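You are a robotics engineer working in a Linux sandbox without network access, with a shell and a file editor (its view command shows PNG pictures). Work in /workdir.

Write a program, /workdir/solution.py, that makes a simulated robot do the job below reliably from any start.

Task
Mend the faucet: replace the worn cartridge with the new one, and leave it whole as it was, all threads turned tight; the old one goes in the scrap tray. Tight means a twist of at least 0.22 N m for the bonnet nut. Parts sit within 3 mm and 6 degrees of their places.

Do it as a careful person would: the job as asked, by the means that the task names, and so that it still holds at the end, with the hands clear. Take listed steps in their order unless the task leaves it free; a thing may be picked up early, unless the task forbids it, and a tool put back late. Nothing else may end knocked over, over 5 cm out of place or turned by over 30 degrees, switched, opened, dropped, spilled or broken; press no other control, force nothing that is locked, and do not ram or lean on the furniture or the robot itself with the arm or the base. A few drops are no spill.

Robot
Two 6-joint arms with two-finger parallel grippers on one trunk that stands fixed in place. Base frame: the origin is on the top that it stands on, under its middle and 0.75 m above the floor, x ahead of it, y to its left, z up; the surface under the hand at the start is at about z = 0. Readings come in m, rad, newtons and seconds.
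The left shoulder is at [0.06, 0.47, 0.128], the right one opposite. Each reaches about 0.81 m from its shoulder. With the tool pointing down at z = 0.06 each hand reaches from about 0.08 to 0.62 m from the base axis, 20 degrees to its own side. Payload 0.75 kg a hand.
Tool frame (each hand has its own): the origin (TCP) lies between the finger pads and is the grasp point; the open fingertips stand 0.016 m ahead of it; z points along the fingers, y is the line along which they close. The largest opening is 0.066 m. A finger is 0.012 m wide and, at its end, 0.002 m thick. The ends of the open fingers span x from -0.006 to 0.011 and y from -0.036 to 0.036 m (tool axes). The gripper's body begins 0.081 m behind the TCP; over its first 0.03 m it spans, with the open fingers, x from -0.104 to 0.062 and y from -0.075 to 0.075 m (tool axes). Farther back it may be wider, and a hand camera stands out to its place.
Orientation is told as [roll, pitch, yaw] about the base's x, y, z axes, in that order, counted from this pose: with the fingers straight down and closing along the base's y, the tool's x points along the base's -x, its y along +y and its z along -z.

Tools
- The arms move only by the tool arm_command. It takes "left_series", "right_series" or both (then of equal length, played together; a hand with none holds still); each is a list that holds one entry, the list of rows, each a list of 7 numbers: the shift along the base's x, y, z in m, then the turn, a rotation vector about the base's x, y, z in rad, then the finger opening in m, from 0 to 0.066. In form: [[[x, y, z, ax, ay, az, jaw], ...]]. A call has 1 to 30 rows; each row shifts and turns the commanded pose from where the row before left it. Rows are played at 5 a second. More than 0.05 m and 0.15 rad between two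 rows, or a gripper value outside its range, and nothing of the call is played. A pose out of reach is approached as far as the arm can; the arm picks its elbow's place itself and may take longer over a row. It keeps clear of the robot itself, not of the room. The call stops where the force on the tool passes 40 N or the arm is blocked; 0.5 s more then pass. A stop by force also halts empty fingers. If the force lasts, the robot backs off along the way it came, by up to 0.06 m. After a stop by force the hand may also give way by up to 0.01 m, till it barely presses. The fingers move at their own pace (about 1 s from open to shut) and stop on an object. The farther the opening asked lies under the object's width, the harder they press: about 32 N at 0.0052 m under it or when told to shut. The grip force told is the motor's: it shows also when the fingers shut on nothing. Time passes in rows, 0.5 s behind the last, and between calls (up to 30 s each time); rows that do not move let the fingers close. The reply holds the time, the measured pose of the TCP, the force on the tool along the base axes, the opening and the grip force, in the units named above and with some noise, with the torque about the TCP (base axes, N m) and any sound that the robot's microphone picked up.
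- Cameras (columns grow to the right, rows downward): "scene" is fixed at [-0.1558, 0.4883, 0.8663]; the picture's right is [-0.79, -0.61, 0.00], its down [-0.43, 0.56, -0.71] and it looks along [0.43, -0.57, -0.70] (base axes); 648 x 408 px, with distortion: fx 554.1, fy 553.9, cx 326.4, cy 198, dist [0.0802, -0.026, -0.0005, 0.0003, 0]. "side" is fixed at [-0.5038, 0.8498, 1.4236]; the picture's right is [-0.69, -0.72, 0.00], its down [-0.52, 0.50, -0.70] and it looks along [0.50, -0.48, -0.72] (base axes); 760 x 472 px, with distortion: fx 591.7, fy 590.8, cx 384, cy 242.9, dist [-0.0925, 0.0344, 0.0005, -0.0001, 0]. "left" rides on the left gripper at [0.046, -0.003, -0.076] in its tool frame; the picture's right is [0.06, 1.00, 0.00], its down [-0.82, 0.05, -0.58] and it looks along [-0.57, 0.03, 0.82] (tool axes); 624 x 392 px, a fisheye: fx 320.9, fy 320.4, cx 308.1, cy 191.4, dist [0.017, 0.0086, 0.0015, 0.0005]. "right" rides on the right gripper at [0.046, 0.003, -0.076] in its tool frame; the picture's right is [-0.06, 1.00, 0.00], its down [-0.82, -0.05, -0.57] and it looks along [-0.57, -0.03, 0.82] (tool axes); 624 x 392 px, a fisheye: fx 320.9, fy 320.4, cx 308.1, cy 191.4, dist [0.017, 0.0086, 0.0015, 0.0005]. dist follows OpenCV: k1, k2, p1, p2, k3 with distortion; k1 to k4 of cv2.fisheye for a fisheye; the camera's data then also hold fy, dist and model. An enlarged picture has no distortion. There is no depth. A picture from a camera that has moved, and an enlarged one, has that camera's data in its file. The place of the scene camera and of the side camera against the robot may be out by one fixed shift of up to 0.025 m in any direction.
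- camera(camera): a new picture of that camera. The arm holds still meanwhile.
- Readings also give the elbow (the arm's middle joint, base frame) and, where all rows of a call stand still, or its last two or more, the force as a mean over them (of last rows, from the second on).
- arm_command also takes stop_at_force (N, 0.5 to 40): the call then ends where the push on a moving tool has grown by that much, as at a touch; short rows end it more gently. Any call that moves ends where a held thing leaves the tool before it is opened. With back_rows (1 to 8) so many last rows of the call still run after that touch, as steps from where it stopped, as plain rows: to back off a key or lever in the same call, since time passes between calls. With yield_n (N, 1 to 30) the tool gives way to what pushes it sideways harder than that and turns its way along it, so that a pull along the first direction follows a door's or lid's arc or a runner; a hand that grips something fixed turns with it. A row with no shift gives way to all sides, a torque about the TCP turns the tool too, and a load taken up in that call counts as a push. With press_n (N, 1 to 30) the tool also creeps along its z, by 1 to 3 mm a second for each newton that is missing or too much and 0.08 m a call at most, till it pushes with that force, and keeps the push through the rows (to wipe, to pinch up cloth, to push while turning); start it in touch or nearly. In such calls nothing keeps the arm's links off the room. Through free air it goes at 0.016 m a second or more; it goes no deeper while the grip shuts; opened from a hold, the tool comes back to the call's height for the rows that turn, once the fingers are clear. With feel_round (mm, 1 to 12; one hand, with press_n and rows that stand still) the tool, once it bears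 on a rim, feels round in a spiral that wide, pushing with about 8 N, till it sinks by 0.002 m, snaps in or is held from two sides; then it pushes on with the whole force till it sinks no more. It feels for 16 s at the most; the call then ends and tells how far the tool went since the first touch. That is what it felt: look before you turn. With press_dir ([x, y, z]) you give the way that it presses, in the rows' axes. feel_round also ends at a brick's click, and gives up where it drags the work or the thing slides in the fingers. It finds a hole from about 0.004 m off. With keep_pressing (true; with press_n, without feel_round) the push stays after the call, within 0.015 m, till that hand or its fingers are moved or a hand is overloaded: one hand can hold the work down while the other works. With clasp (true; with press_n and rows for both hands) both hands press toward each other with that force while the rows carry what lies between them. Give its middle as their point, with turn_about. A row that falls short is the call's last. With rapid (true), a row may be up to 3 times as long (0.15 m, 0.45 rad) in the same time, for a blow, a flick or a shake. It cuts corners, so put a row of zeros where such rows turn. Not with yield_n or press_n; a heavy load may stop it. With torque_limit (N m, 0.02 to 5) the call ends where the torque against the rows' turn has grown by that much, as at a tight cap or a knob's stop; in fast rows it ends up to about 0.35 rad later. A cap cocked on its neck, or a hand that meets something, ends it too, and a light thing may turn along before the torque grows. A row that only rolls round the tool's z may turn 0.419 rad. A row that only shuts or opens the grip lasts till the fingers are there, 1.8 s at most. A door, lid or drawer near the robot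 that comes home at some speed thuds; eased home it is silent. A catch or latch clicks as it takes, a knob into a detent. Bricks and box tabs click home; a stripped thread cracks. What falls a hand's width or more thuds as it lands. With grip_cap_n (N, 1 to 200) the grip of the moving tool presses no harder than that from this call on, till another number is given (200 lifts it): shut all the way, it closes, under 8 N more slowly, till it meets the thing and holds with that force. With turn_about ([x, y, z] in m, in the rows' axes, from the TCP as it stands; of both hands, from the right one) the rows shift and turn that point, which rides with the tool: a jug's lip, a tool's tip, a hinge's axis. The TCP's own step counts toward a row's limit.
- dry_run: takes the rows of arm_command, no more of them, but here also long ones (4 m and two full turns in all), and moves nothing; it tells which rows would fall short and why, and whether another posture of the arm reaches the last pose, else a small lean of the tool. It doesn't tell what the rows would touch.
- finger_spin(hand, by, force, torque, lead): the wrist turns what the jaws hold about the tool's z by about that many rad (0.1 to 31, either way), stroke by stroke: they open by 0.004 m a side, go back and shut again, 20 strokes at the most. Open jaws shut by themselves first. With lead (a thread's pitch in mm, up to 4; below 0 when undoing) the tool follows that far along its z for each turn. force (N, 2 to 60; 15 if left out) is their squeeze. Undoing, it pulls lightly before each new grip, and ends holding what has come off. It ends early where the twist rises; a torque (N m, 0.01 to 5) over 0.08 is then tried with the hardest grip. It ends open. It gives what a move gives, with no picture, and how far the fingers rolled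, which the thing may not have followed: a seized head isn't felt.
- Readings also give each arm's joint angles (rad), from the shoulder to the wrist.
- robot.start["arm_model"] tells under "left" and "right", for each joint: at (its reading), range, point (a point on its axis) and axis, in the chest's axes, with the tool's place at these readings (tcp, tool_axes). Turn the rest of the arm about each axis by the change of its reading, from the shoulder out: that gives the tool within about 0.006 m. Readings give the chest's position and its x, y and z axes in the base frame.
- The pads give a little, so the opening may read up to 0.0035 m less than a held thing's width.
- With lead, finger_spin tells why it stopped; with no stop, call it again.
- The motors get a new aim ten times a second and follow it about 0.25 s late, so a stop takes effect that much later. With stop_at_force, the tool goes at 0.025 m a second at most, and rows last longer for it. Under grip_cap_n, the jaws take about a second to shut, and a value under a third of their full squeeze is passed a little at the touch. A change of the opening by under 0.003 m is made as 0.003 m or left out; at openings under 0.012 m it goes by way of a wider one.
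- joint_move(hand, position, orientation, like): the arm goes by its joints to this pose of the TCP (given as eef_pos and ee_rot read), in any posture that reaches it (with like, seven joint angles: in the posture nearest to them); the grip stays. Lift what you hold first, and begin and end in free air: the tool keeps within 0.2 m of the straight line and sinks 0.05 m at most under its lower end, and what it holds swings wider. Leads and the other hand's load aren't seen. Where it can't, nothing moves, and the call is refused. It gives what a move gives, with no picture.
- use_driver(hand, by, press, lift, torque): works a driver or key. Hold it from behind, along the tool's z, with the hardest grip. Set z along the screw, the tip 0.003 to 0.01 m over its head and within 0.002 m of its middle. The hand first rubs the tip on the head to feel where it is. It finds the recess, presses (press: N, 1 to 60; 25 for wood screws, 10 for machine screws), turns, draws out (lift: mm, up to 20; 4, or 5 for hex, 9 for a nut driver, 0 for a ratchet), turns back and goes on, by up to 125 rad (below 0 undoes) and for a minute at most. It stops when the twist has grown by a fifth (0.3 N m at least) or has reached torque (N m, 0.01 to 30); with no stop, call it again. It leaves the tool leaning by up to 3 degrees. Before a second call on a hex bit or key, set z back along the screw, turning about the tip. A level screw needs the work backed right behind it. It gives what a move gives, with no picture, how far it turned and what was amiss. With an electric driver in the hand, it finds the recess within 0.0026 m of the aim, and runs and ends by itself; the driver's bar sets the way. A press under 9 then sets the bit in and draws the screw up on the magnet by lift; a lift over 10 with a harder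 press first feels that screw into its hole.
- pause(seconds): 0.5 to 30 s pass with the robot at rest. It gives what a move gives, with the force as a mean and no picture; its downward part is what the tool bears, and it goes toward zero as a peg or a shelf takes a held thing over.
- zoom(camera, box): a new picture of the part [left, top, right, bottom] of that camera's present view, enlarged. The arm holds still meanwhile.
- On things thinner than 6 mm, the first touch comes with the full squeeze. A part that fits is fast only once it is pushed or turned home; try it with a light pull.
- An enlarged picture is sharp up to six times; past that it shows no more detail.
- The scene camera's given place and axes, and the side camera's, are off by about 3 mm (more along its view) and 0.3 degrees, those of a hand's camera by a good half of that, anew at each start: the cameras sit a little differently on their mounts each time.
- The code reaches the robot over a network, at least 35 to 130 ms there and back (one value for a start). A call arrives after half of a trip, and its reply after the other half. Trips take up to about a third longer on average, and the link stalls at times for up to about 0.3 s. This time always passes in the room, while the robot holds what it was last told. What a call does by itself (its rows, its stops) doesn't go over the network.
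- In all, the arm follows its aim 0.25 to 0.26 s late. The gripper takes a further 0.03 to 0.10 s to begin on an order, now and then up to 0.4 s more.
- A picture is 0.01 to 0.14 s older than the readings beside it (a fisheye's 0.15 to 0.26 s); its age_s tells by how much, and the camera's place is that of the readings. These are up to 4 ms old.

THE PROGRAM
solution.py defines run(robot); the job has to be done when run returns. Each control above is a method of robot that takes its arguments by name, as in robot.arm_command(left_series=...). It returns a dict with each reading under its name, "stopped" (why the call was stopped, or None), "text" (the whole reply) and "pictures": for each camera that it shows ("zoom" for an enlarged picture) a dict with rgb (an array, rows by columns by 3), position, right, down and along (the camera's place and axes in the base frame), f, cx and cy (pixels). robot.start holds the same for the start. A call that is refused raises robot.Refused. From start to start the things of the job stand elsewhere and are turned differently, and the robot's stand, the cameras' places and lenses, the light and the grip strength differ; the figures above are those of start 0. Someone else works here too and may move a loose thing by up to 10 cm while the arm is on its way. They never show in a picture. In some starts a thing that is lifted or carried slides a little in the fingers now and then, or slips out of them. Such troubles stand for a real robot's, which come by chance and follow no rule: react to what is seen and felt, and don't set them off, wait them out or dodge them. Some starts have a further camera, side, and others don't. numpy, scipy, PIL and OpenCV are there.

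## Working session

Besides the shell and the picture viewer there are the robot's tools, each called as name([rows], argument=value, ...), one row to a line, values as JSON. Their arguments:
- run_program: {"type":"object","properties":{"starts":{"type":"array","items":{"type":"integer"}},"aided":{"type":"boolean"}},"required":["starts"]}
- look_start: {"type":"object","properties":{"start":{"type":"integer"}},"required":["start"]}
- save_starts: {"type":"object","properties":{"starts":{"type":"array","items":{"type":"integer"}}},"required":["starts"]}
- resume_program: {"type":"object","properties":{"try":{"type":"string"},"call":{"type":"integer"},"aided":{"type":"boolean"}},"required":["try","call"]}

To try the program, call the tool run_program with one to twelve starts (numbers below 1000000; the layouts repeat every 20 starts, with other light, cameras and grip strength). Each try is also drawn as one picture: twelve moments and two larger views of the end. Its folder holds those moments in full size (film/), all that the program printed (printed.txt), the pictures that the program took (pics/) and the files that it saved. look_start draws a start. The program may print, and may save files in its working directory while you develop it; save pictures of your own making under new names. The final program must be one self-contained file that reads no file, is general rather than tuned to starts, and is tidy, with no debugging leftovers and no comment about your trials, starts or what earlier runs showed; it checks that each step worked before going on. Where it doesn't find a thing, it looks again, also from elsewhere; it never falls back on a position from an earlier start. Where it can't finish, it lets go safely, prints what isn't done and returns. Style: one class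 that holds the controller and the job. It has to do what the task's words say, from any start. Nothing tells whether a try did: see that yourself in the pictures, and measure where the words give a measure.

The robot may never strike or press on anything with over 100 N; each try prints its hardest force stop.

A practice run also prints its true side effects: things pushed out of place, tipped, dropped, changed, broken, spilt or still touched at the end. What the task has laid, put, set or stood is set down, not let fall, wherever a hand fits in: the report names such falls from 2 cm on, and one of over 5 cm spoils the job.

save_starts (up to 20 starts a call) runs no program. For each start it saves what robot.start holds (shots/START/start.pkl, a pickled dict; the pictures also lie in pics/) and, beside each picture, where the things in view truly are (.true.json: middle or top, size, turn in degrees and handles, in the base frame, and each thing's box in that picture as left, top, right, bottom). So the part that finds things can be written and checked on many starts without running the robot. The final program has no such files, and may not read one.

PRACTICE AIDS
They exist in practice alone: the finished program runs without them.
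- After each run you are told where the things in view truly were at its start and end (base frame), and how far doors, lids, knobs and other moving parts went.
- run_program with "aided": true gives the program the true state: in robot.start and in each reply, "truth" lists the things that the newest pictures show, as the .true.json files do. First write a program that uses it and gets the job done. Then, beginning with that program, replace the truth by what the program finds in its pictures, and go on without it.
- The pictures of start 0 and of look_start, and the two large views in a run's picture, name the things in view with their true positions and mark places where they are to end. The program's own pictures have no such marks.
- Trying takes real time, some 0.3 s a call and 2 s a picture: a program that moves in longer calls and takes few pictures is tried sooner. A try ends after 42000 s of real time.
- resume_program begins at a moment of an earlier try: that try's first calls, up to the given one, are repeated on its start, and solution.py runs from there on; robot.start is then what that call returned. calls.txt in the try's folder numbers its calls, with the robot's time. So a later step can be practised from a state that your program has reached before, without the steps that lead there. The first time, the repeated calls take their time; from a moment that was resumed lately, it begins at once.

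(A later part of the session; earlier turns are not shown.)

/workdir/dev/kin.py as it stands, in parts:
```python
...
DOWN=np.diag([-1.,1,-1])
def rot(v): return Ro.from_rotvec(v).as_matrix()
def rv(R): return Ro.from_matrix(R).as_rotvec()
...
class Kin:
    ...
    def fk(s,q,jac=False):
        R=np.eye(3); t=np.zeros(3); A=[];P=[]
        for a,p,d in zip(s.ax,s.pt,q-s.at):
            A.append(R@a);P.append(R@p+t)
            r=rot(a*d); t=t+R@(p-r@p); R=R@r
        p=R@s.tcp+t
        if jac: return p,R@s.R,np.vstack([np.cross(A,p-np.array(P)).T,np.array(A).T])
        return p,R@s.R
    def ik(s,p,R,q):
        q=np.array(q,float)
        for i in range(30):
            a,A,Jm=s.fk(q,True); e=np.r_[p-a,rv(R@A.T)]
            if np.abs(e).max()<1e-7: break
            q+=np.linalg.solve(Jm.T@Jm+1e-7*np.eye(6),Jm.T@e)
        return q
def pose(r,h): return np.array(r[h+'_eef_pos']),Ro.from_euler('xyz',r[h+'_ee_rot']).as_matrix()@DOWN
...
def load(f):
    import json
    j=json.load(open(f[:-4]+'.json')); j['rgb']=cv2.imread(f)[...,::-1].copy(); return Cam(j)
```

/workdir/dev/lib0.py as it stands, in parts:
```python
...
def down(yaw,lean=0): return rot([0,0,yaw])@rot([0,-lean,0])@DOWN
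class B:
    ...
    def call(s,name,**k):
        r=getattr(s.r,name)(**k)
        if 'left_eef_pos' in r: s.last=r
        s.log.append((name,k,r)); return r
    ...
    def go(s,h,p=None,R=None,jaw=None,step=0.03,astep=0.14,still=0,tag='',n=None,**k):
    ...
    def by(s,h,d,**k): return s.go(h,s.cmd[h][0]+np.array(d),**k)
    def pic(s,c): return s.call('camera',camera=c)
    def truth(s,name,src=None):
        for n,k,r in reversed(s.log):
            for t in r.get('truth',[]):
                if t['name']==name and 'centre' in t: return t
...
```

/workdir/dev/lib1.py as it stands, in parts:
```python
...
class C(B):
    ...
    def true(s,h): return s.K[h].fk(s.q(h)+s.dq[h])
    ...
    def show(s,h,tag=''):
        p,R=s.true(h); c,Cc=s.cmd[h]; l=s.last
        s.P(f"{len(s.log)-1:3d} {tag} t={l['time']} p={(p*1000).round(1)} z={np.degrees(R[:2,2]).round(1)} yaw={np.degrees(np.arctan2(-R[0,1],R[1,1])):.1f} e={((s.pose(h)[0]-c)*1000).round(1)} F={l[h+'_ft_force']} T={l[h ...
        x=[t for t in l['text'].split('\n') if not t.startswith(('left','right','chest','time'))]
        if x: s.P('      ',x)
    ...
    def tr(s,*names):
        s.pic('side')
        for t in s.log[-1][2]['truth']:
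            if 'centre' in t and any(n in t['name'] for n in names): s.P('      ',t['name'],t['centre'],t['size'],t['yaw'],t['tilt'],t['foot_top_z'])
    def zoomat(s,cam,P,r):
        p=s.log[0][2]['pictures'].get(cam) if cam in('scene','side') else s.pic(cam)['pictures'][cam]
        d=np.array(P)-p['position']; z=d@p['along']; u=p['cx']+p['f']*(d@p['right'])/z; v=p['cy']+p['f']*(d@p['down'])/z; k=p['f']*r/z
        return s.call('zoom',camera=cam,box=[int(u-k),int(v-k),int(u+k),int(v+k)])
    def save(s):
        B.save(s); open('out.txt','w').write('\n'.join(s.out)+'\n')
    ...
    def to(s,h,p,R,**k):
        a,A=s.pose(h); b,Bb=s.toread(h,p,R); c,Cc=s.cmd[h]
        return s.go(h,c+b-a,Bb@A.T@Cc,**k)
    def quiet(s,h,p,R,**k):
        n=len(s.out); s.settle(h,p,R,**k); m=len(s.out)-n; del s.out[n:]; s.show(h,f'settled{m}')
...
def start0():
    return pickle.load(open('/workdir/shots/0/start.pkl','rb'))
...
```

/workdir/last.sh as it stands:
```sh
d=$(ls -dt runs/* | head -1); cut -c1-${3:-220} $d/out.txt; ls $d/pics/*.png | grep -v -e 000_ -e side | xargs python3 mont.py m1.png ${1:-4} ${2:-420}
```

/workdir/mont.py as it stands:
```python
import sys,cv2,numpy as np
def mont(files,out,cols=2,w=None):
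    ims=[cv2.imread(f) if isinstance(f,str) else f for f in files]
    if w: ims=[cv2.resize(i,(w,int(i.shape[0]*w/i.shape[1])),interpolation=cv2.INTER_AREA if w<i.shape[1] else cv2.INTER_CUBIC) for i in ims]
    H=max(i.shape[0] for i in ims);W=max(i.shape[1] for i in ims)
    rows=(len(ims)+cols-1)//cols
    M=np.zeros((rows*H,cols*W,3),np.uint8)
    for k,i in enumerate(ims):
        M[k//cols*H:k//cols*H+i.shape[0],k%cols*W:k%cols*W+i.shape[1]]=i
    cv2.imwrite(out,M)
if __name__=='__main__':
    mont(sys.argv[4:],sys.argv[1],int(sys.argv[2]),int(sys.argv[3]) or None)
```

View /workdir/m1.png

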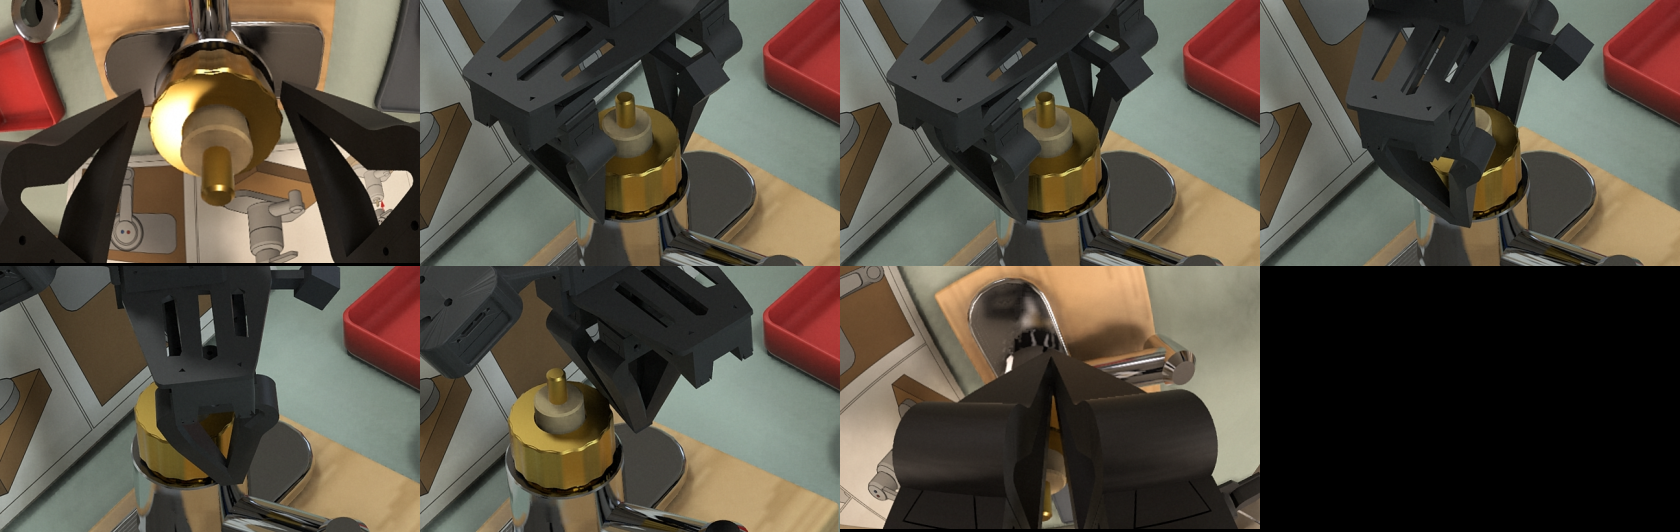

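```bash
cd /workdir; cat > dev/e5.py <<'E'
def run(robot):
    st=start0()
    b=C(robot,{'right':[0.02382, -0.00226, -0.00578, -0.04435, -0.01315, 0.0395]},st); h='right'; b.jaw[h]=0.066
    b.log[0]=('start',{},st)
    F=np.array([0.3679,-0.0771,-0.0024]); Z=lambda z,F=F:F+[0,0,z]
    N=('spare','nut')
    look=lambda:b.zoomat('scene',[.358,-.057,.12],.06)
    try:
        R=down(0)
        b.quiet(h,Z(.114),R,zw=1); b.pic(h)
        b.go(h,jaw=0,n=1,tag='shut'); look()
        for i in range(12):
            b.roll(h,.05 if i<4 else .1 if i<8 else .3,tag='roll',still=2); b.tr(*N)
            if i%3==0: look()
        b.pic(h)
    finally: b.save()
E
cat dev/lib0.py dev/lib1.py dev/e5.py > solution.py
```

```text
(no output)
```

resume_program(try="006_start0", call=102, aided=true)

```text
start 0: the program ran to its end; ended at 107 s after 38 calls; force stops 0; side effects: bonnet nut is still touched; picture: runs/008_start0/film.png
truly, at the start (base frame, m): spare faucet middle [0.339, -0.077, 0.05], turned -90.0 degrees; new cartridge middle [0.307, 0.145, 0.042], turned 156.0 degrees; trim dome middle [0.368, -0.077, 0.105], turned -90.0 degrees; mixer lever middle [0.342, -0.077, 0.144], turned -90.0 degrees; scrap tray top [0.368, -0.296, 0.004], turned -90.0 degrees; orange t-shirt middle [0.436, 0.453, 0.036], its own corners (two of the hem, then the upper outer ends) [[0.44, 0.374, 0.005], [0.432, 0.446, 0.005], [0.534, 0.502, 0.005], [0.359, 0.398, 0.005]], the middle of its top edge [0.459, 0.537, 0.009], 21% lying open; washing tub middle [0.445, 0.45, 0.035], turned -90.0 degrees; scrap tray middle [0.368, -0.296, 0.013], turned -90.0 degrees; faucet leaflet middle [0.566, -0.048, 0.133], turned -87.0 degrees; parts tray middle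 [0.351, 0.206, 0.005], turned -94.0 degrees
truly, at the end (base frame, m): spare faucet middle [0.339, -0.078, 0.05], turned -90.0 degrees; new cartridge middle [0.307, 0.145, 0.042], turned 156.0 degrees; trim dome middle [0.306, -0.21, 0.017], turned -88.0 degrees; bonnet nut middle [0.368, -0.078, 0.103], turned 13.0 degrees; mixer lever middle [0.195, -0.196, 0.018], turned -88.0 degrees; worn cartridge middle [0.368, -0.078, 0.104], turned -90.0 degrees; scrap tray top [0.368, -0.296, 0.004], turned -90.0 degrees; faucet leaflet middle [0.566, -0.048, 0.133], turned -87.0 degrees; orange t-shirt middle [0.436, 0.453, 0.036], its own corners (two of the hem, then the upper outer ends) [[0.44, 0.374, 0.005], [0.432, 0.446, 0.005], [0.534, 0.502, 0.005], [0.359, 0.398, 0.005]], the middle of its top edge [0.459, 0.537, 0.009], 21% lying open; scrap tray middle [0.368, -0.296, 0.013], turned -90.0 degrees; washing tub middle [0.445, 0.45, 0.035], turned -90.0 degrees; parts tray middle [0.351, 0.206, 0.005], turned -94.0 degrees
```

```bash
cd /workdir; bash last.sh 4 420 200 | sed 's/\[0.18, 0.149, 0.1\]//; s/\[0.049, 0.049, 0.024\]//'
```

```text
  6 settled6 t=87.5 p=[367.8 -77.3 110.9] z=[ 0.  -0.1] yaw=-0.0 e=[-3.6 -3.9  0.4] F=[-6.4, -8.1, -2.3] T=[-0.02, -0.05, 0.0] o=0.0656 g=0.1 st=None
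  8 shut t=89.3 p=[367.8 -76.3 111. ] z=[0.  0.1] yaw=-0.0 e=[-3.6 -2.9  0.5] F=[-2.8, -3.4, 1.5] T=[0.1, -0.07, 0.01] o=0.0483 g=31.6 st=None
 10 roll t=90.5 p=[367.8 -76.3 111. ] z=[-0.   0.1] yaw=1.9 e=[-3.6 -2.9  0.5] F=[-9.2, -9.8, 0.2] T=[0.28, -0.26, -0.1] o=0.0483 g=31.9 st=None
       spare faucet [0.339, -0.078, 0.05]  -90.0 0 [0.0, 0.1]
       bonnet nut [0.368, -0.078, 0.102]  -88.0 0 [0.09, 0.114]
 13 roll t=91.9 p=[367.8 -76.3 111. ] z=[-0.1  0. ] yaw=5.2 e=[-3.6 -2.9  0.5] F=[-5.1, -5.5, -0.1] T=[-0.08, -0.24, -0.06] o=0.0483 g=31.8 st=None
       spare faucet [0.339, -0.078, 0.05]  -90.0 0 [0.0, 0.1]
       bonnet nut [0.368, -0.078, 0.102]  -85.0 0 [0.09, 0.114]
 15 roll t=93.1 p=[367.8 -76.3 111. ] z=[-0.1  0.1] yaw=8.0 e=[-3.6 -2.9  0.5] F=[-8.1, -9.7, -0.2] T=[0.0, -0.29, -0.02] o=0.0483 g=32.1 st=None
       spare faucet [0.339, -0.078, 0.05]  -90.0 0 [0.0, 0.1]
       bonnet nut [0.368, -0.078, 0.102]  -82.0 0 [0.09, 0.114]
 17 roll t=94.4 p=[367.8 -76.3 111.1] z=[-0.1  0.1] yaw=11.1 e=[-3.6 -2.9  0.6] F=[-4.5, -6.3, -0.2] T=[-0.1, -0.2, -0.05] o=0.0483 g=31.4 st=None
       spare faucet [0.339, -0.078, 0.05]  -90.0 0 [0.0, 0.1]
       bonnet nut [0.368, -0.078, 0.102]  -79.0 0 [0.09, 0.114]
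 20 roll t=95.8 p=[367.9 -76.4 111.1] z=[-0.3  0.1] yaw=16.7 e=[-3.5 -3.   0.6] F=[-5.7, -4.9, 0.1] T=[-0.25, -0.36, -0.04] o=0.0483 g=31.7 st=None
       spare faucet [0.339, -0.078, 0.05]  -90.0 0 [0.0, 0.1]
       bonnet nut [0.368, -0.078, 0.102]  -73.0 0 [0.09, 0.114]
 22 roll t=97.0 p=[367.9 -76.4 111.1] z=[-0.2  0.1] yaw=22.5 e=[-3.5 -3.   0.6] F=[-6.2, -7.9, 0.0] T=[-0.02, -0.29, -0.04] o=0.0483 g=31.5 st=None
       spare faucet [0.339, -0.078, 0.05]  -90.0 0 [0.0, 0.1]
       bonnet nut [0.368, -0.078, 0.102]  -67.0 0 [0.09, 0.114]
 24 roll t=98.3 p=[368.  -76.4 111.1] z=[-0.4  0.2] yaw=28.1 e=[-3.4 -3.   0.7] F=[-5.3, -6.4, 0.1] T=[-0.2, -0.41, -0.03] o=0.0483 g=32.0 st=None
       spare faucet [0.339, -0.078, 0.05]  -90.0 0 [0.0, 0.1]
       bonnet nut [0.368, -0.078, 0.103]  -62.0 0 [0.091, 0.115]
 27 roll t=99.6 p=[368.  -76.4 111.2] z=[-0.6  0.3] yaw=33.9 e=[-3.4 -3.   0.8] F=[-7.5, -7.1, -0.4] T=[-0.17, -0.48, -0.08] o=0.0483 g=31.8 st=None
       spare faucet [0.339, -0.078, 0.05]  -90.0 0 [0.0, 0.1]
       bonnet nut [0.368, -0.078, 0.103]  -56.0 0 [0.091, 0.115]
 29 roll t=101.3 p=[368.1 -76.6 111.3] z=[-0.7  0.3] yaw=51.1 e=[-3.3 -3.1  0.9] F=[-6.6, -7.5, 0.6] T=[-0.16, -0.59, -0.04] o=0.0483 g=31.9 st=None
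       spare faucet [0.339, -0.078, 0.05]  -90.0 0 [0.0, 0.1]
       bonnet nut [0.368, -0.078, 0.103]  -39.0 0 [0.091, 0.115]
 31 roll t=102.9 p=[368.2 -76.7 111.6] z=[-1.2  0.5] yaw=68.3 e=[-3.1 -3.2  1.3] F=[-8.2, -8.9, 0.3] T=[-0.09, -0.73, -0.06] o=0.0483 g=31.7 st=None
       spare faucet [0.339, -0.078, 0.05]  -90.0 0 [0.0, 0.1]
       bonnet nut [0.368, -0.078, 0.103]  -21.0 0 [0.091, 0.115]
 34 roll t=104.7 p=[368.3 -76.6 111.7] z=[-1.7  0.2] yaw=85.6 e=[-3.  -3.1  1.5] F=[-7.1, -8.8, 0.1] T=[-0.06, -0.72, -0.07] o=0.0483 g=32.1 st=None
       spare faucet [0.339, -0.078, 0.05]  -90.0 0 [0.0, 0.1]
       bonnet nut [0.368, -0.078, 0.103]  -4.0 0 [0.091, 0.115]
 36 roll t=106.3 p=[368.5 -76.7 111.7] z=[-2.2  0.6] yaw=102.7 e=[-2.8 -3.1  1.6] F=[-6.7, -6.4, -0.4] T=[0.2, -0.68, -0.05] o=0.0483 g=32.0 st=None
       spare faucet [0.339, -0.078, 0.05]  -90.0 0 [0.0, 0.1]
       bonnet nut [0.368, -0.078, 0.103]  13.0 0 [0.091, 0.115]
```

View /workdir/m1.png

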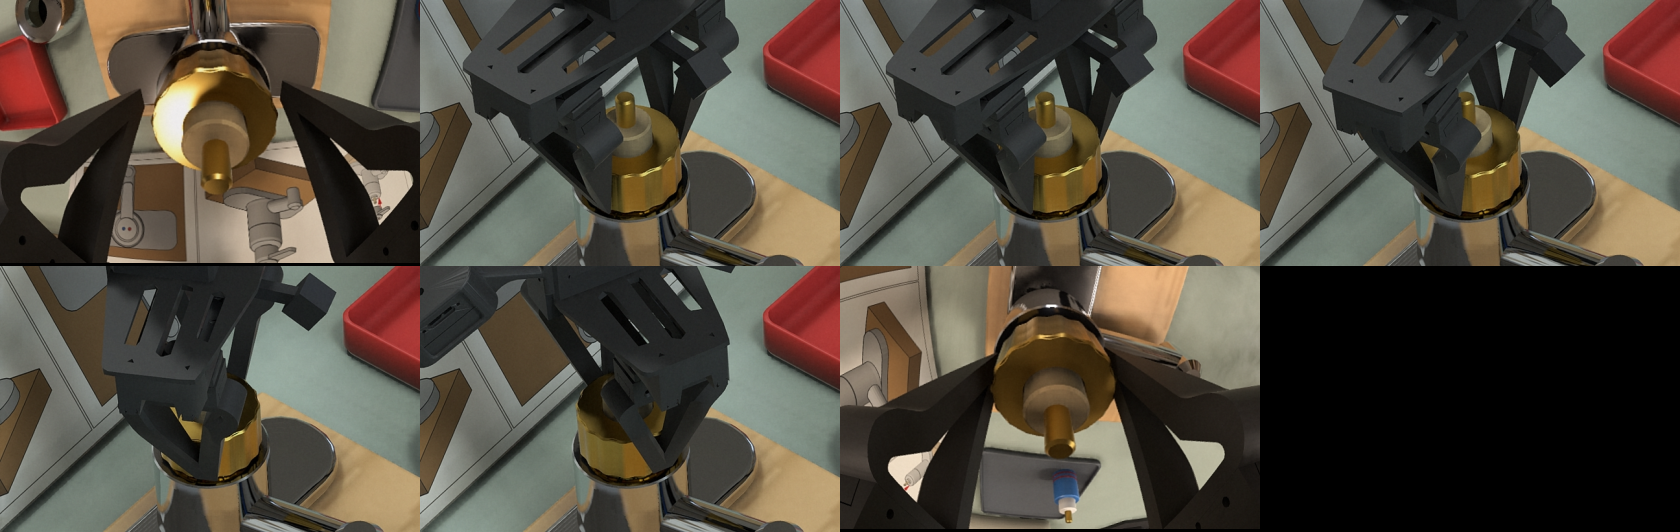

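```bash
cd /workdir/dev; cat > fr.py <<'E'
from kin import *
import sys
np.set_printoptions(precision=2)
def data(run,h,skip=()):
    L=pickle.load(open(run+'/log.pkl','rb')); K=Kin(L[0][2],h); c,C=pose(L[0][2],h); D=[]
    for i,(n,k,r) in enumerate(L):
        if n!='arm_command' or h+'_series' not in k: continue
        for row in k[h+'_series'][0]: c=c+row[:3]; C=rot(row[3:6])@C
        q=np.array(r[h+'_joint angles'])[J]; P,RR=pose(r,h); qc=K.ik(c,C,q); qm=K.ik(P,RR,q)
        Jm=K.fk(qm,True)[2]; F=np.array(r[h+'_ft_force']);T=np.array(r[h+'_wrist_torque'])
        w=P-0.2*RR[:,2]; Jw=Jm[:3]+np.cross(Jm[3:].T,w-P).T
        D.append(dict(e=(qm-qc)*1000,a=Jw.T@F,b=Jm[3:].T@T,t=Jm[:3].T@F,qc=qc,qm=qm,g=Jm[2],F=F,ep=(P-c)*1000))
    return D
if __name__=='__main__':
  for run,h in (('../runs/003_start0','right'),('../runs/004_start0','right'),('../runs/004_start13','left'),('../runs/004_start4','right')):
    D=data(run,h); g=lambda k:np.array([d[k] for d in D])
    for j in range(6):
        for keys in (('a','b'),('t','b')):
            A=np.c_[np.array([g(k)[:,j] for k in keys]).T,np.ones(len(D))]; y=g('e')[:,j]; x=np.linalg.lstsq(A,y,rcond=1e-4)[0]
            print(j,keys,x,'sd',y.std().round(1),(y-A@x).std().round(1),end=' | ')
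        print(y.min().round(0),y.max().round(0))
    print()
E
python3 fr.py
```

```text
0 ('a', 'b') [  2.99 -40.19   1.72] sd 3.5 3.2 | 0 ('t', 'b') [  3.02 -38.53   1.7 ] sd 3.5 3.2 | -7.0 7.0
1 ('a', 'b') [6.57 2.97 3.49] sd 11.7 3.8 | 1 ('t', 'b') [-1.9  28.99  9.35] sd 11.7 6.9 | -9.0 26.0
2 ('a', 'b') [  2.28 -13.12  12.42] sd 7.7 6.3 | 2 ('t', 'b') [ -2.63 -62.35  12.16] sd 7.7 5.9 | -3.0 28.0
3 ('a', 'b') [-2757.94  -157.26     6.56] sd 8.7 5.1 | 3 ('t', 'b') [   5.02 -154.4     6.59] sd 8.7 5.1 | -4.0 41.0
4 ('a', 'b') [-2945.95    47.09    -6.46] sd 6.0 4.9 | 4 ('t', 'b') [ 2.81 46.1  -6.26] sd 6.0 5.1 | -15.0 12.0
5 ('a', 'b') [-312.3   182.55    3.49] sd 7.9 6.2 | 5 ('t', 'b') [-5313.95   166.92     3.12] sd 7.9 6.1 | -39.0 8.0

0 ('a', 'b') [-3.04 -5.28  1.81] sd 2.5 2.4 | 0 ('t', 'b') [-1.75 -8.02  1.81] sd 2.5 2.4 | -5.0 6.0
1 ('a', 'b') [ 8.43  9.03 -1.99] sd 16.2 7.9 | 1 ('t', 'b') [-0.91 42.39  1.09] sd 16.2 12.9 | -51.0 25.0
2 ('a', 'b') [ -7.8  -79.08  18.95] sd 19.6 16.3 | 2 ('t', 'b') [  0.49 -43.2   18.33] sd 19.6 16.7 | -10.0 104.0
3 ('a', 'b') [-5982.82     7.74     0.7 ] sd 4.6 4.4 | 3 ('t', 'b') [23.19  7.09  0.68] sd 4.6 4.1 | -13.0 11.0
4 ('a', 'b') [-460.74   32.94  -11.07] sd 11.3 9.7 | 4 ('t', 'b') [  0.48  32.98 -11.06] sd 11.3 9.7 | -55.0 5.0
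5 ('a', 'b') [-106.53   29.71    0.02] sd 4.9 4.8 | 5 ('t', 'b') [-857.08   29.69    0.03] sd 4.9 4.8 | -10.0 9.0

0 ('a', 'b') [-0.69  7.59 -1.12] sd 3.3 3.3 | 0 ('t', 'b') [-1.7   2.95 -1.11] sd 3.3 3.3 | -10.0 7.0
1 ('a', 'b') [ 8.47  1.75 -6.88] sd 15.8 9.9 | 1 ('t', 'b') [-11.69 -15.96  -0.25] sd 15.8 12.0 | -31.0 32.0
2 ('a', 'b') [  7.42 -15.52  19.1 ] sd 16.8 14.5 | 2 ('t', 'b') [ 2.34 -9.66 19.29] sd 16.8 14.3 | -25.0 57.0
3 ('a', 'b') [-2589.      31.4      2.22] sd 4.4 3.8 | 3 ('t', 'b') [ 6.23 33.01  2.19] sd 4.4 3.8 | -9.0 12.0
4 ('a', 'b') [-216.59   27.5    -8.35] sd 8.8 7.3 | 4 ('t', 'b') [ 0.29 27.32 -8.34] sd 8.8 7.3 | -30.0 11.0
5 ('a', 'b') [-235.24    6.99   -4.21] sd 4.1 4.0 | 5 ('t', 'b') [113.1    6.52  -4.21] sd 4.1 4.0 | -13.0 5.0

0 ('a', 'b') [-1.19 20.95  4.06] sd 1.9 1.7 | 0 ('t', 'b') [-1.17 18.88  4.05] sd 1.9 1.7 | 0.0 8.0
1 ('a', 'b') [7.34 0.69 0.97] sd 12.1 6.3 | 1 ('t', 'b') [ 2.04 42.64  2.15] sd 12.1 10.6 | -22.0 25.0
2 ('a', 'b') [ 7.7  10.24  8.2 ] sd 8.1 6.2 | 2 ('t', 'b') [2.43 9.34 8.64] sd 8.1 6.0 | -4.0 32.0
3 ('a', 'b') [1193.72    8.48   -6.05] sd 3.6 3.5 | 3 ('t', 'b') [-0.14  8.08 -6.09] sd 3.6 3.5 | -14.0 4.0
4 ('a', 'b') [854.23   5.34  -5.2 ] sd 5.8 5.3 | 4 ('t', 'b') [-0.68  5.5  -5.16] sd 5.8 5.3 | -17.0 7.0
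5 ('a', 'b') [-589.46   17.19    3.11] sd 4.4 4.4 | 5 ('t', 'b') [861.4   17.17   3.11] sd 4.4 4.4 | -6.0 11.0
```

```bash
cd /workdir/dev; cat > fr2.py <<'E'
from kin import *
from scipy.optimize import least_squares
np.set_printoptions(precision=2)
def prep(run,h):
    L=pickle.load(open(run+'/log.pkl','rb')); K=Kin(L[0][2],h); c0,C0=pose(L[0][2],h); D=[]; c=np.zeros(3);C=np.eye(3)
    for i,(n,k,r) in enumerate(L):
        if n!='arm_command' or h+'_series' not in k: continue
        for row in k[h+'_series'][0]: c=c+row[:3]; C=rot(row[3:6])@C
        q=np.array(r[h+'_joint angles'])[J]; P,RR=pose(r,h); qm=K.ik(P,RR,q)
        Jm=K.fk(qm,True)[2]; F=np.array(r[h+'_ft_force']);T=np.array(r[h+'_wrist_torque'])
        w=P-0.2*RR[:,2]; Jw=Jm[:3]+np.cross(Jm[3:].T,w-P).T
        D.append(dict(a=Jw.T@F,b=Jm[3:].T@T,c=c,C=C,qm=qm,g=Jw[2],F=F))
    return K,c0,C0,D
for run,h in (('../runs/003_start0','right'),('../runs/004_start0','right'),('../runs/004_start13','left'),('../runs/004_start4','right')):
    K,c0,C0,D=prep(run,h); g=lambda k:np.array([d[k] for d in D])
    D=[d for d in D if d['qm'][2]>.55]
    def f(x,v=0):
        e=np.array([d['qm']-K.ik(c0+x[:3]+d['c'],d['C']@rot(x[3:])@C0,d['qm']) for d in D])*1000; R=[]
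        for j in range(6):
            A=np.c_[g('a' if j<3 else 'b')[:,j],g('g')[:,j]*(j in(1,2)),np.ones(len(D))]; y=e[:,j]; k=np.linalg.lstsq(A,y,rcond=1e-6)[0]; R.append(y-A@k)
            if v: print(j,k,y.std().round(1),R[-1].std().round(1),y.min().round(),y.max().round())
        return np.r_[np.concatenate(R),x*100]
    x=least_squares(f,np.zeros(6),diff_step=None,x_scale=.01,loss='soft_l1',f_scale=2,max_nfev=10).x
    print(run,x*1000,(c0+x[:3])*1000,np.degrees(rv(rot(x[3:])@C0@DOWN))); f(x,1)
E
python3 fr2.py
```

```text
../runs/003_start0 [ -1.57  -3.55  10.5    8.5  -13.66  -0.04] [ 326.23 -263.25  289.4 ] [ 0.08 -0.16  0.4 ]
0 [3.44 0.   1.82] 2.6 2.4 -2.0 7.0
1 [ 7.41  4.92 27.76] 12.2 2.8 13.0 49.0
2 [  6.74 124.18  46.01] 6.9 5.0 -3.0 25.0
3 [0.58 0.   3.19] 0.9 0.9 2.0 5.0
4 [  6.74   0.   -13.91] 3.2 2.9 -21.0 -6.0
5 [54.21  0.    4.23] 2.9 2.5 -5.0 9.0
../runs/004_start0 [  0.65  -2.33   4.11   6.88 -15.48  -0.  ] [ 328.45 -262.03  283.01] [-0.01 -0.26  0.4 ]
0 [0.64 0.   4.61] 2.8 2.8 -2.0 10.0
1 [  8.09 -19.42  10.01] 13.1 4.2 4.0 45.0
2 [  7.55 187.39  52.45] 10.4 7.9 -20.0 22.0
3 [21.13  0.    5.05] 2.5 2.2 -1.0 10.0
4 [15.27  0.    4.39] 6.8 6.0 -12.0 18.0
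5 [47.06  0.    3.56] 4.7 4.5 -8.0 13.0
../runs/004_start13 [ -2.58   1.59   7.91  -9.23 -11.35   0.06] [260.12 121.49 323.71] [ 0.16 -0.14 -0.17]
0 [ 0.09  0.   -5.9 ] 2.8 2.8 -14.0 1.0
1 [  8.33 -34.23  -1.77] 14.8 8.6 -8.0 50.0
2 [ 10.03 255.52  87.36] 14.4 12.2 -20.0 46.0
3 [24.47  0.    5.1 ] 2.4 2.0 0.0 9.0
4 [14.77  0.   -8.63] 6.4 5.6 -27.0 4.0
5 [ 7.4   0.   -8.33] 3.9 3.9 -15.0 1.0
../runs/004_start4 [  0.42  -2.01   4.76   3.51 -15.03   0.02] [ 384.52 -338.51  283.56] [-0.2  -0.17  0.12]
0 [-1.41  0.    3.8 ] 1.8 1.8 0.0 8.0
1 [  7.55 -45.25  -3.35] 11.4 3.8 -1.0 38.0
2 [  6.36 162.62  49.84] 7.2 4.8 -9.0 20.0
3 [24.29  0.    1.73] 2.7 2.2 -5.0 10.0
4 [14.67  0.   -0.98] 4.0 3.1 -9.0 6.0
5 [24.91  0.    3.27] 4.7 4.6 -6.0 12.0
```

```bash
cd /workdir; cat >> dev/lib1.py <<'E'
def _roll(s,h,a,dz=0,**k):
    c,Cc=s.cmd[h]; n=int(np.ceil(abs(a)/.3))
    ax=-Cc[:,2]; rows=[[0,0,dz/n,*map(float,ax*a/n),s.jaw[h]]]*n+[[0]*6+[s.jaw[h]]]*k.pop('still',0); tag=k.pop('tag','roll')
    r=s.call('arm_command',**{h+'_series':[rows]},**k); s.cmd[h]=(c+[0,0,dz],rot(ax*a)@Cc); s.show(h,tag); return r
C.roll=_roll
def _desc(s,h,F,z,R,step=.003,fmax=12,verbose=True):
    for i in range(60):
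        a,A=s.true(h); d=(F-a)*.7; d[2]=-min(step,a[2]-F[2]-z)
        if a[2]-F[2]<z+.0007: break
        n=len(s.out); s.to(h,a+d,rot(.6*rv(R@A.T))@A,tag='desc')
        if not verbose: del s.out[n:]
        if s.last[h+'_ft_force'][2]>fmax: break
    if not verbose: s.show(h,'desc')
C.desc=_desc
def _call(s,name,**k):
    r=B.call(s,name,**k); s.cmds.append(dict(s.cmd)); return r
C.call=_call; C.cmds=[]
def _save(s):
    B.save(s); open('out.txt','w').write('\n'.join(s.out)+'\n'); pickle.dump(s.cmds[1:]+[dict(s.cmd)],open('cmds.pkl','wb'))
C.save=_save
E
cat > dev/e6.py <<'E'
def run(robot):
    st=start0()
    b=C(robot,{'right':[0.02382, -0.00226, -0.00578, -0.04435, -0.01315, 0.0395]},st); h='right'; b.jaw[h]=0.066
    b.log[0]=('start',{},st)
    F=np.array([0.3679,-0.0768,0.002]); Z=lambda z,F=F:F+[0,0,z]
    N=('nut',)
    look=lambda:b.zoomat('scene',[.358,-.057,.12],.06)
    try:
        b.call('joint_move',hand=h,position=b.last[h+'_eef_pos'],orientation=b.last[h+'_ee_rot']); b.show(h,'jm')
        z=.109
        for i in range(10):
            b.roll(h,-.7 if i==0 else -np.pi); R=down(-.7)
            b.quiet(h,Z(z),R)
            b.go(h,jaw=0,n=1,tag='shut')
            b.roll(h,np.pi,dz=.001); z+=.001; b.tr(*N)
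            z0=b.true(h)[0][2]
            b.by(h,[0,0,.008],tag='tug'); b.tr('nut','spare')
            if b.truth('bonnet nut')['centre'][2]>.102+.001*(i+1)+.003: break
            b.by(h,[0,0,-.008],tag='back')
            b.go(h,jaw=0.066,n=1,tag='open')
        look()
        b.by(h,[0,0,.05],step=.005); b.pic(h); look(); b.tr('nut','spare','worn')
        b.roll(h,.7-np.pi); R=down(0)
        P=np.array([0.25,-0.28,0.002])
        b.to(h,Z(.18,P),R); b.to(h,Z(.04,P),R); b.desc(h,P,0,R,verbose=False)
        b.go(h,jaw=.066,n=1,tag='open'); b.to(h,Z(.18,P),R);  b.tr('nut')
        b.to(h,Z(.18),R); b.quiet(h,Z(.18),R); b.pic(h); look()
        b.to(h,Z(.135),R,step=.01); b.desc(h,F,.119,R,verbose=False); b.pic(h)
        b.go(h,jaw=0,n=1,tag='shut'); look()
        for i in range(8):
            b.by(h,[0,0,.004 if i<5 else .012],tag='pull'); b.tr('worn','spare')
        look(); b.pic(h)
    finally: b.save()
E
cat dev/lib0.py dev/lib1.py dev/e6.py > solution.py; cat > last.sh <<'E'
d=$(ls -dt runs/* | head -1); cut -c1-${3:-220} $d/out.txt | sed -E 's/\] \[[0-9., ]+\] /] /' | awk '/^       [a-z]/{sub(/^ +/," | "); printf "%s",$0; next}{printf "\n%s",$0}' ; ls $d/pics/*.png | grep -v -e 000_ -e side | xargs python3 mont.py m1.png ${1:-4} ${2:-420}
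E
```

```text
(no output)
```

resume_program(try="006_start0", call=102, aided=true)

```text
start 0: the program ran to its end; ended at 219 s after 145 calls; force stops 0; side effects: worn cartridge is still touched; picture: runs/009_start0/film.png
truly, at the start (base frame, m): spare faucet middle [0.339, -0.077, 0.05], turned -90.0 degrees; new cartridge middle [0.307, 0.145, 0.042], turned 156.0 degrees; trim dome middle [0.368, -0.077, 0.105], turned -90.0 degrees; mixer lever middle [0.342, -0.077, 0.144], turned -90.0 degrees; scrap tray top [0.368, -0.296, 0.004], turned -90.0 degrees; orange t-shirt middle [0.436, 0.453, 0.036], its own corners (two of the hem, then the upper outer ends) [[0.44, 0.374, 0.005], [0.432, 0.446, 0.005], [0.534, 0.502, 0.005], [0.359, 0.398, 0.005]], the middle of its top edge [0.459, 0.537, 0.009], 21% lying open; washing tub middle [0.445, 0.45, 0.035], turned -90.0 degrees; scrap tray middle [0.368, -0.296, 0.013], turned -90.0 degrees; faucet leaflet middle [0.566, -0.048, 0.133], turned -87.0 degrees; parts tray middle [0.351, 0.206, 0.005], turned -94.0 degrees
truly, at the end (base frame, m): spare faucet middle [0.339, -0.08, 0.05], turned -91.0 degrees; new cartridge middle [0.307, 0.145, 0.042], turned 156.0 degrees; trim dome middle [0.306, -0.21, 0.017], turned -88.0 degrees; bonnet nut middle [0.251, -0.281, 0.012], turned -59.0 degrees; mixer lever middle [0.195, -0.196, 0.018], turned -88.0 degrees; worn cartridge middle [0.369, -0.078, 0.151], turned -92.0 degrees; scrap tray top [0.368, -0.296, 0.004], turned -90.0 degrees; faucet leaflet middle [0.566, -0.048, 0.133], turned -87.0 degrees; orange t-shirt middle [0.436, 0.453, 0.036], its own corners (two of the hem, then the upper outer ends) [[0.44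, 0.374, 0.005], [0.432, 0.446, 0.005], [0.534, 0.502, 0.005], [0.359, 0.398, 0.005]], the middle of its top edge [0.459, 0.537, 0.009], 21% lying open; washing tub middle [0.445, 0.45, 0.035], turned -90.0 degrees; scrap tray middle [0.368, -0.296, 0.013], turned -90.0 degrees; parts tray middle [0.351, 0.206, 0.005], turned -94.0 degrees
```

```bash
cd /workdir; bash last.sh 4 420 200 | grep -v -e open -e back -e 'shut'
```

```text
  1 jm t=83.6 p=[366.4 -78.9 115.3] z=[ 0.1 -0.1] yaw=-0.0 e=[-0.9 -1.7 -5.4] F=[-4.5, -6.4, -1.0] T=[0.15, -0.16, -0.03] o=0.0656 g=0.0 st=None
  2 roll t=84.8 p=[366.1 -78.6 114.8] z=[-0.  0.] yaw=-39.9 e=[-1.2 -1.4 -5.9] F=[-2.9, -2.6, 1.3] T=[-0.04, 0.04, 0.01] o=0.0656 g=0.1 st=None
  4 settled2 t=86.3 p=[367.4 -76.9 110.1] z=[-0.  0.] yaw=-40.2 e=[-2.7 -2.5 -7.3] F=[-1.9, -2.3, 1.6] T=[-0.2, 0.06, 0.03] o=0.0656 g=0.1 st=None
  6 roll t=90.8 p=[368.1 -76.3 110.8] z=[ 0.1 -0. ] yaw=139.0 e=[-2.  -1.9 -7.6] F=[-6.6, -7.2, -1.6] T=[0.39, -0.41, -0.07] o=0.0479 g=31.8 st=None | bonnet nut [0.368, -0.078, 0.103] 90.0 0 [0.091, 0.115]
  8 tug t=91.7 p=[368.2 -76.3 111.1] z=[-0.2 -0.5] yaw=139.2 e=[ -1.9  -1.9 -15.3] F=[-7.5, -8.9, -12.1] T=[0.5, -0.24, -0.05] o=0.0479 g=32.0 st=None | spare faucet [0.339, -0.078, 0.05] -90.0 0 [0.0, 0.1] | bonnet nut [0.368, -0.078, 0.103] 90.0 0 [0.091, 0.115]
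 12 roll t=96.5 p=[368.7 -75.2 109.8] z=[ 0. -0.] yaw=-40.0 e=[-1.3 -0.8 -8.6] F=[-1.8, -2.8, -0.6] T=[0.15, -0.08, -0.02] o=0.066 g=0.1 st=None
 20 settled8 t=102.8 p=[368.  -77.1 113.6] z=[0.2 0.2] yaw=-40.1 e=[ -1.3  -3.8 -15.8] F=[-2.2, -3.0, -3.4] T=[0.01, 0.07, -0.02] o=0.066 g=0.1 st=None
 22 roll t=107.2 p=[368.1 -76.6 115.1] z=[0.2 0.4] yaw=139.6 e=[ -1.2  -3.3 -15.3] F=[3.7, 6.1, 0.9] T=[0.08, 0.0, -0.05] o=0.0479 g=31.7 st=None | bonnet nut [0.368, -0.078, 0.104] -91.0 0 [0.092, 0.116]
 24 tug t=108.1 p=[366.8 -78.2 116. ] z=[-0.2 -0.2] yaw=139.8 e=[ -2.5  -4.9 -22.4] F=[-8.3, -9.7, -17.5] T=[0.3, -0.23, -0.05] o=0.0479 g=32.2 st=None | spare faucet [0.338, -0.079, 0.05] -90.0 0 [0.0, 0.101] | bonnet nut [0.367, -0.079, 0.105] -91.0 0 [0.093, 0.117]
 28 roll t=112.7 p=[369.1 -74.8 116.5] z=[0.4 0.8] yaw=-39.5 e=[ -0.1  -1.5 -13.9] F=[4.1, 5.4, -1.0] T=[-0.06, -0.03, -0.03] o=0.066 g=0.1 st=None
 31 settled3 t=115.1 p=[367.3 -77.5 113.4] z=[ 0. -0.] yaw=-40.3 e=[ 0.1 -2.3 -9.8] F=[5.9, 7.0, 2.1] T=[-0.12, 0.22, 0.02] o=0.066 g=0.1 st=None
 33 roll t=119.8 p=[368.4 -78.9 114.3] z=[ 0.3 -0.3] yaw=139.1 e=[  1.2  -3.7 -10. ] F=[0.4, -0.5, 0.6] T=[-0.03, -0.16, -0.03] o=0.0476 g=31.2 st=None | bonnet nut [0.367, -0.079, 0.105] 87.0 0 [0.093, 0.117]
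 35 tug t=120.6 p=[367.7 -80.1 114.5] z=[-0.  -0.6] yaw=139.2 e=[  0.4  -4.9 -17.7] F=[-3.1, -6.3, -7.1] T=[0.31, -0.31, -0.05] o=0.0476 g=31.8 st=None | spare faucet [0.337, -0.08, 0.05] -91.0 0 [0.0, 0.1] | bonnet nut [0.367, -0.08, 0.105] 87.0 0 [0.093, 0.117]
 39 roll t=125.2 p=[366.3 -78.  114.6] z=[-0.2 -0.2] yaw=-39.8 e=[-0.9 -2.8 -9.6] F=[0.8, -0.2, 0.8] T=[-0.15, 0.21, 0.01] o=0.0656 g=0.1 st=None
 42 settled3 t=127.6 p=[367.3 -76.6 114.8] z=[-0.1 -0.1] yaw=-40.1 e=[-2.8 -2.8 -7. ] F=[-6.0, -8.5, -1.9] T=[-0.18, 0.09, 0.05] o=0.0656 g=0.0 st=None
 44 roll t=132.1 p=[369.6 -79.6 115. ] z=[ 0.2 -0.3] yaw=139.0 e=[-0.5 -5.8 -7.9] F=[-4.6, -6.3, 0.8] T=[-0.17, -0.06, -0.02] o=0.0476 g=31.9 st=None | bonnet nut [0.368, -0.079, 0.106] -97.0 0 [0.094, 0.118]
 46 tug t=132.9 p=[369.6 -79.6 115.3] z=[-0.2 -0.6] yaw=139.1 e=[ -0.5  -5.8 -15.5] F=[-8.9, -11.4, -11.1] T=[0.35, -0.45, -0.07] o=0.0476 g=32.0 st=None | spare faucet [0.339, -0.079, 0.05] -91.0 0 [0.0, 0.1] | bonnet nut [0.368, -0.079, 0.106] -97.0 0 [0.094, 0.118]
 50 roll t=137.6 p=[369.6 -76.2 112.6] z=[0.2 0.1] yaw=-40.2 e=[ -0.5  -2.4 -10.2] F=[-0.2, -1.3, -1.2] T=[0.22, -0.14, -0.04] o=0.0656 g=0.2 st=None
 57 settled7 t=143.2 p=[368.4 -76.6 115. ] z=[ 0.3 -0. ] yaw=-40.1 e=[  0.8  -0.9 -17.4] F=[7.1, 9.3, -0.3] T=[0.15, -0.16, -0.02] o=0.0656 g=0.1 st=None
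 59 roll t=147.6 p=[369.5 -79.8 116.4] z=[ 0.2 -0.1] yaw=138.7 e=[  1.9  -4.1 -17.1] F=[0.8, 0.0, -10.9] T=[-0.07, -0.16, -0.08] o=0.0476 g=31.7 st=None | bonnet nut [0.368, -0.079, 0.107] 81.0 0 [0.095, 0.119]
 61 tug t=148.5 p=[368.5 -81.6 116.7] z=[-0.2 -0.6] yaw=138.9 e=[  0.8  -5.8 -24.7] F=[-1.1, -3.0, -16.4] T=[0.33, -0.36, -0.09] o=0.0476 g=32.3 st=None | spare faucet [0.337, -0.081, 0.05] -92.0 0 [0.0, 0.1] | bonnet nut [0.367, -0.082, 0.107] 82.0 0 [0.095, 0.119]
 65 roll t=153.3 p=[365.7 -78.2 118.1] z=[-0.2 -0. ] yaw=-39.5 e=[ -1.9  -2.4 -15.3] F=[2.6, 3.3, -1.2] T=[-0.13, 0.06, 0.0] o=0.0656 g=0.0 st=None
 71 settled6 t=158.1 p=[368.3 -76.7 115.3] z=[-0.2 -0.2] yaw=-40.2 e=[-2.1 -2.  -8.1] F=[-7.5, -8.5, -3.3] T=[0.24, -0.12, -0.03] o=0.0656 g=0.1 st=None
 73 roll t=162.6 p=[368.1 -80.7 115. ] z=[-0.4 -1.2] yaw=139.3 e=[-2.4 -6.  -9.4] F=[-6.2, -7.4, 2.4] T=[0.01, -0.17, -0.08] o=0.0476 g=31.7 st=None | bonnet nut [0.367, -0.081, 0.108] -99.0 0 [0.096, 0.12]
 75 tug t=163.5 p=[368.1 -80.8 115.2] z=[-0.7 -1.3] yaw=139.4 e=[ -2.4  -6.  -17.2] F=[-10.2, -13.6, -12.2] T=[0.46, -0.39, -0.04] o=0.0476 g=31.8 st=None | spare faucet [0.338, -0.08, 0.05] -92.0 0 [0.0, 0.1] | bonnet nut [0.367, -0.081, 0.108] -99.0 0 [0.096, 0.12]
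 79 roll t=168.1 p=[370.2 -76.4 115. ] z=[-0.  -0.1] yaw=-39.8 e=[-0.2 -1.7 -9.4] F=[-1.5, -1.5, -0.3] T=[0.09, -0.11, 0.02] o=0.0656 g=0.0 st=None
 87 settled8 t=174.3 p=[367.3 -75.7 119.7] z=[0.4 0.1] yaw=-40.0 e=[ -2.9  -0.8 -15.2] F=[-1.5, -2.5, -4.0] T=[0.16, -0.14, -0.06] o=0.0656 g=0.1 st=None
 89 roll t=178.8 p=[370.4 -80.8 120.6] z=[ 0.1 -0.3] yaw=139.5 e=[  0.1  -5.8 -15.2] F=[0.6, -2.1, -0.7] T=[-0.19, 0.18, 0.02] o=0.0476 g=32.0 st=None | bonnet nut [0.368, -0.08, 0.109] 81.0 1 [0.096, 0.122]
 91 tug t=179.7 p=[370.9 -80.3 126.6] z=[-0.  -0.2] yaw=139.7 e=[  0.6  -5.3 -17.2] F=[-5.6, -7.8, -6.0] T=[0.13, -0.19, 0.0] o=0.0476 g=32.5 st=None | spare faucet [0.339, -0.08, 0.05] -91.0 0 [0.0, 0.1] | bonnet nut [0.369, -0.079, 0.115] 81.0 1 [0.102, 0.128]
 94  t=182.6 p=[371.4 -77.1 177.7] z=[0.3 0.2] yaw=139.6 e=[  1.4  -1.8 -16.2] F=[-4.2, -5.0, -5.5] T=[0.13, -0.22, -0.03] o=0.0476 g=31.8 st=None | spare faucet [0.339, -0.08, 0.05] -91.0 0 [0.0, 0.1] | bonnet nut [0.37, -0.076, 0.166] 81.0 1 [0.154, 0.179] | worn cartridge [0.368, -0.08, 0.104] -91.0 1 [0.066, 0.142]
 98 roll t=185.2 p=[370.6 -76.6 178.7] z=[0.2 0.3] yaw=-0.1 e=[  0.6  -1.3 -15.1] F=[0.7, 1.2, -3.0] T=[-0.09, 0.03, 0.01] o=0.0476 g=31.9 st=None
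 99  t=187.4 p=[ 250.  -275.4  191.6] z=[0.7 0.8] yaw=-0.4 e=[ 0.7  3.2 -5.7] F=[4.4, 4.0, 0.0] T=[0.11, -0.19, -0.03] o=0.0476 g=31.8 st=None
100  t=189.0 p=[ 245.4 -286.1   48.2] z=[0.3 0.5] yaw=0.1 e=[-4.1 -2.7  0.5] F=[0.9, -0.2, 2.4] T=[-0.07, 0.19, -0.04] o=0.0476 g=32.4 st=None
110 desc t=196.8 p=[ 251.2 -280.    21.6] z=[0. 0.] yaw=-0.1 e=[0.2 0.5 3.9] F=[-1.5, -1.7, 18.5] T=[-0.21, 0.14, 0.08] o=0.0476 g=31.7 st=None
112  t=200.8 p=[ 249.9 -283.3  169.3] z=[-1. -1.] yaw=-0.1 e=[-0.1 -2.8 -8.6] F=[0.4, 0.8, -5.1] T=[0.09, -0.12, 0.02] o=0.066 g=0.0 st=None | bonnet nut [0.251, -0.281, 0.012] -59.0 0 [0.0, 0.024]
114  t=203.1 p=[367.8 -76.7 183.7] z=[0.4 0.2] yaw=-0.0 e=[-0.2 -2.8 -7. ] F=[-7.9, -9.4, -4.3] T=[0.17, -0.07, 0.0] o=0.066 g=0.0 st=None
114 settled0 t=203.1 p=[367.8 -76.7 183.7] z=[0.4 0.2] yaw=-0.0 e=[-0.2 -2.8 -7. ] F=[-7.9, -9.4, -4.3] T=[0.17, -0.07, 0.0] o=0.066 g=0.0 st=None
117  t=204.8 p=[367.6 -75.4 139.9] z=[0.3 0.4] yaw=0.1 e=[-0.5 -1.3 -4.1] F=[4.1, 3.3, 3.9] T=[-0.23, 0.11, 0.02] o=0.066 g=0.0 st=None
124 desc t=210.3 p=[367.1 -77.1 121.7] z=[-0.2  0.1] yaw=0.1 e=[-3.4  0.2 -1.4] F=[1.5, 1.6, 4.0] T=[-0.19, 0.09, 0.02] o=0.066 g=0.0 st=None
128 pull t=212.7 p=[369.4 -78.6 120.6] z=[ 0. -0.] yaw=-0.5 e=[-1.1 -1.3 -6.5] F=[-2.7, -3.4, -3.7] T=[0.4, -0.21, 0.0] o=0.0337 g=31.8 st=None | spare faucet [0.339, -0.08, 0.05] -91.0 0 [0.0, 0.1] | worn cartridge [0.368, -0.079, 0.104] -91.0 1 [0.066, 0.142]
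130 pull t=213.5 p=[369.1 -79.1 121. ] z=[-0.4 -0.4] yaw=-0.5 e=[ -1.4  -1.8 -10.1] F=[-4.5, -6.3, -7.7] T=[0.36, -0.16, 0.0] o=0.0337 g=31.3 st=None | spare faucet [0.339, -0.08, 0.05] -91.0 0 [0.0, 0.1] | worn cartridge [0.368, -0.08, 0.105] -91.0 1 [0.066, 0.143]
132 pull t=214.4 p=[368.8 -79.2 121.1] z=[-0.6 -0.8] yaw=-0.6 e=[ -1.7  -1.9 -13.9] F=[-6.6, -8.2, -11.1] T=[0.43, -0.27, -0.03] o=0.0333 g=31.5 st=None | spare faucet [0.339, -0.08, 0.05] -91.0 0 [0.0, 0.1] | worn cartridge [0.368, -0.081, 0.105] -91.0 1 [0.066, 0.144]
134 pull t=215.2 p=[368.7 -79.5 122.9] z=[-0.9 -1.1] yaw=-0.6 e=[ -1.8  -2.2 -16.1] F=[-5.9, -8.2, -13.9] T=[0.42, -0.19, -0.03] o=0.0333 g=31.6 st=None | spare faucet [0.339, -0.08, 0.05] -91.0 0 [0.0, 0.1] | worn cartridge [0.368, -0.081, 0.107] -91.0 2 [0.068, 0.145]
136 pull t=216.1 p=[368.7 -79.6 126.8] z=[-1.  -1.3] yaw=-0.7 e=[ -1.8  -2.2 -16.2] F=[-7.7, -10.2, -12.8] T=[0.32, -0.15, -0.03] o=0.0333 g=31.3 st=None | spare faucet [0.339, -0.08, 0.05] -91.0 0 [0.0, 0.1] | worn cartridge [0.368, -0.081, 0.111] -91.0 2 [0.072, 0.149]
138 pull t=216.9 p=[368.9 -79.3 138.9] z=[-1.1 -1.5] yaw=-0.7 e=[ -1.6  -1.9 -16.1] F=[-9.8, -11.3, -12.0] T=[0.21, -0.08, -0.02] o=0.0333 g=32.0 st=None | spare faucet [0.339, -0.08, 0.05] -91.0 0 [0.0, 0.1] | worn cartridge [0.368, -0.081, 0.123] -91.0 2 [0.084, 0.161]
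140 pull t=217.8 p=[369.3 -78.8 150.8] z=[-1.1 -1.5] yaw=-0.8 e=[ -1.1  -1.3 -16.2] F=[-9.0, -10.9, -9.9] T=[0.18, -0.05, -0.03] o=0.0333 g=31.6 st=None | spare faucet [0.339, -0.08, 0.05] -91.0 0 [0.0, 0.1] | worn cartridge [0.368, -0.08, 0.135] -91.0 2 [0.096, 0.174]
142 pull t=218.7 p=[370.2 -77.  166.4] z=[-0.7 -1. ] yaw=-1.0 e=[ -0.1   0.5 -12.6] F=[-4.9, -5.9, -3.9] T=[0.15, -0.14, 0.0] o=0.0333 g=31.8 st=None | spare faucet [0.339, -0.08, 0.05] -91.0 0 [0.0, 0.1] | worn cartridge [0.369, -0.078, 0.15] -92.0 1 [0.112, 0.189]
```

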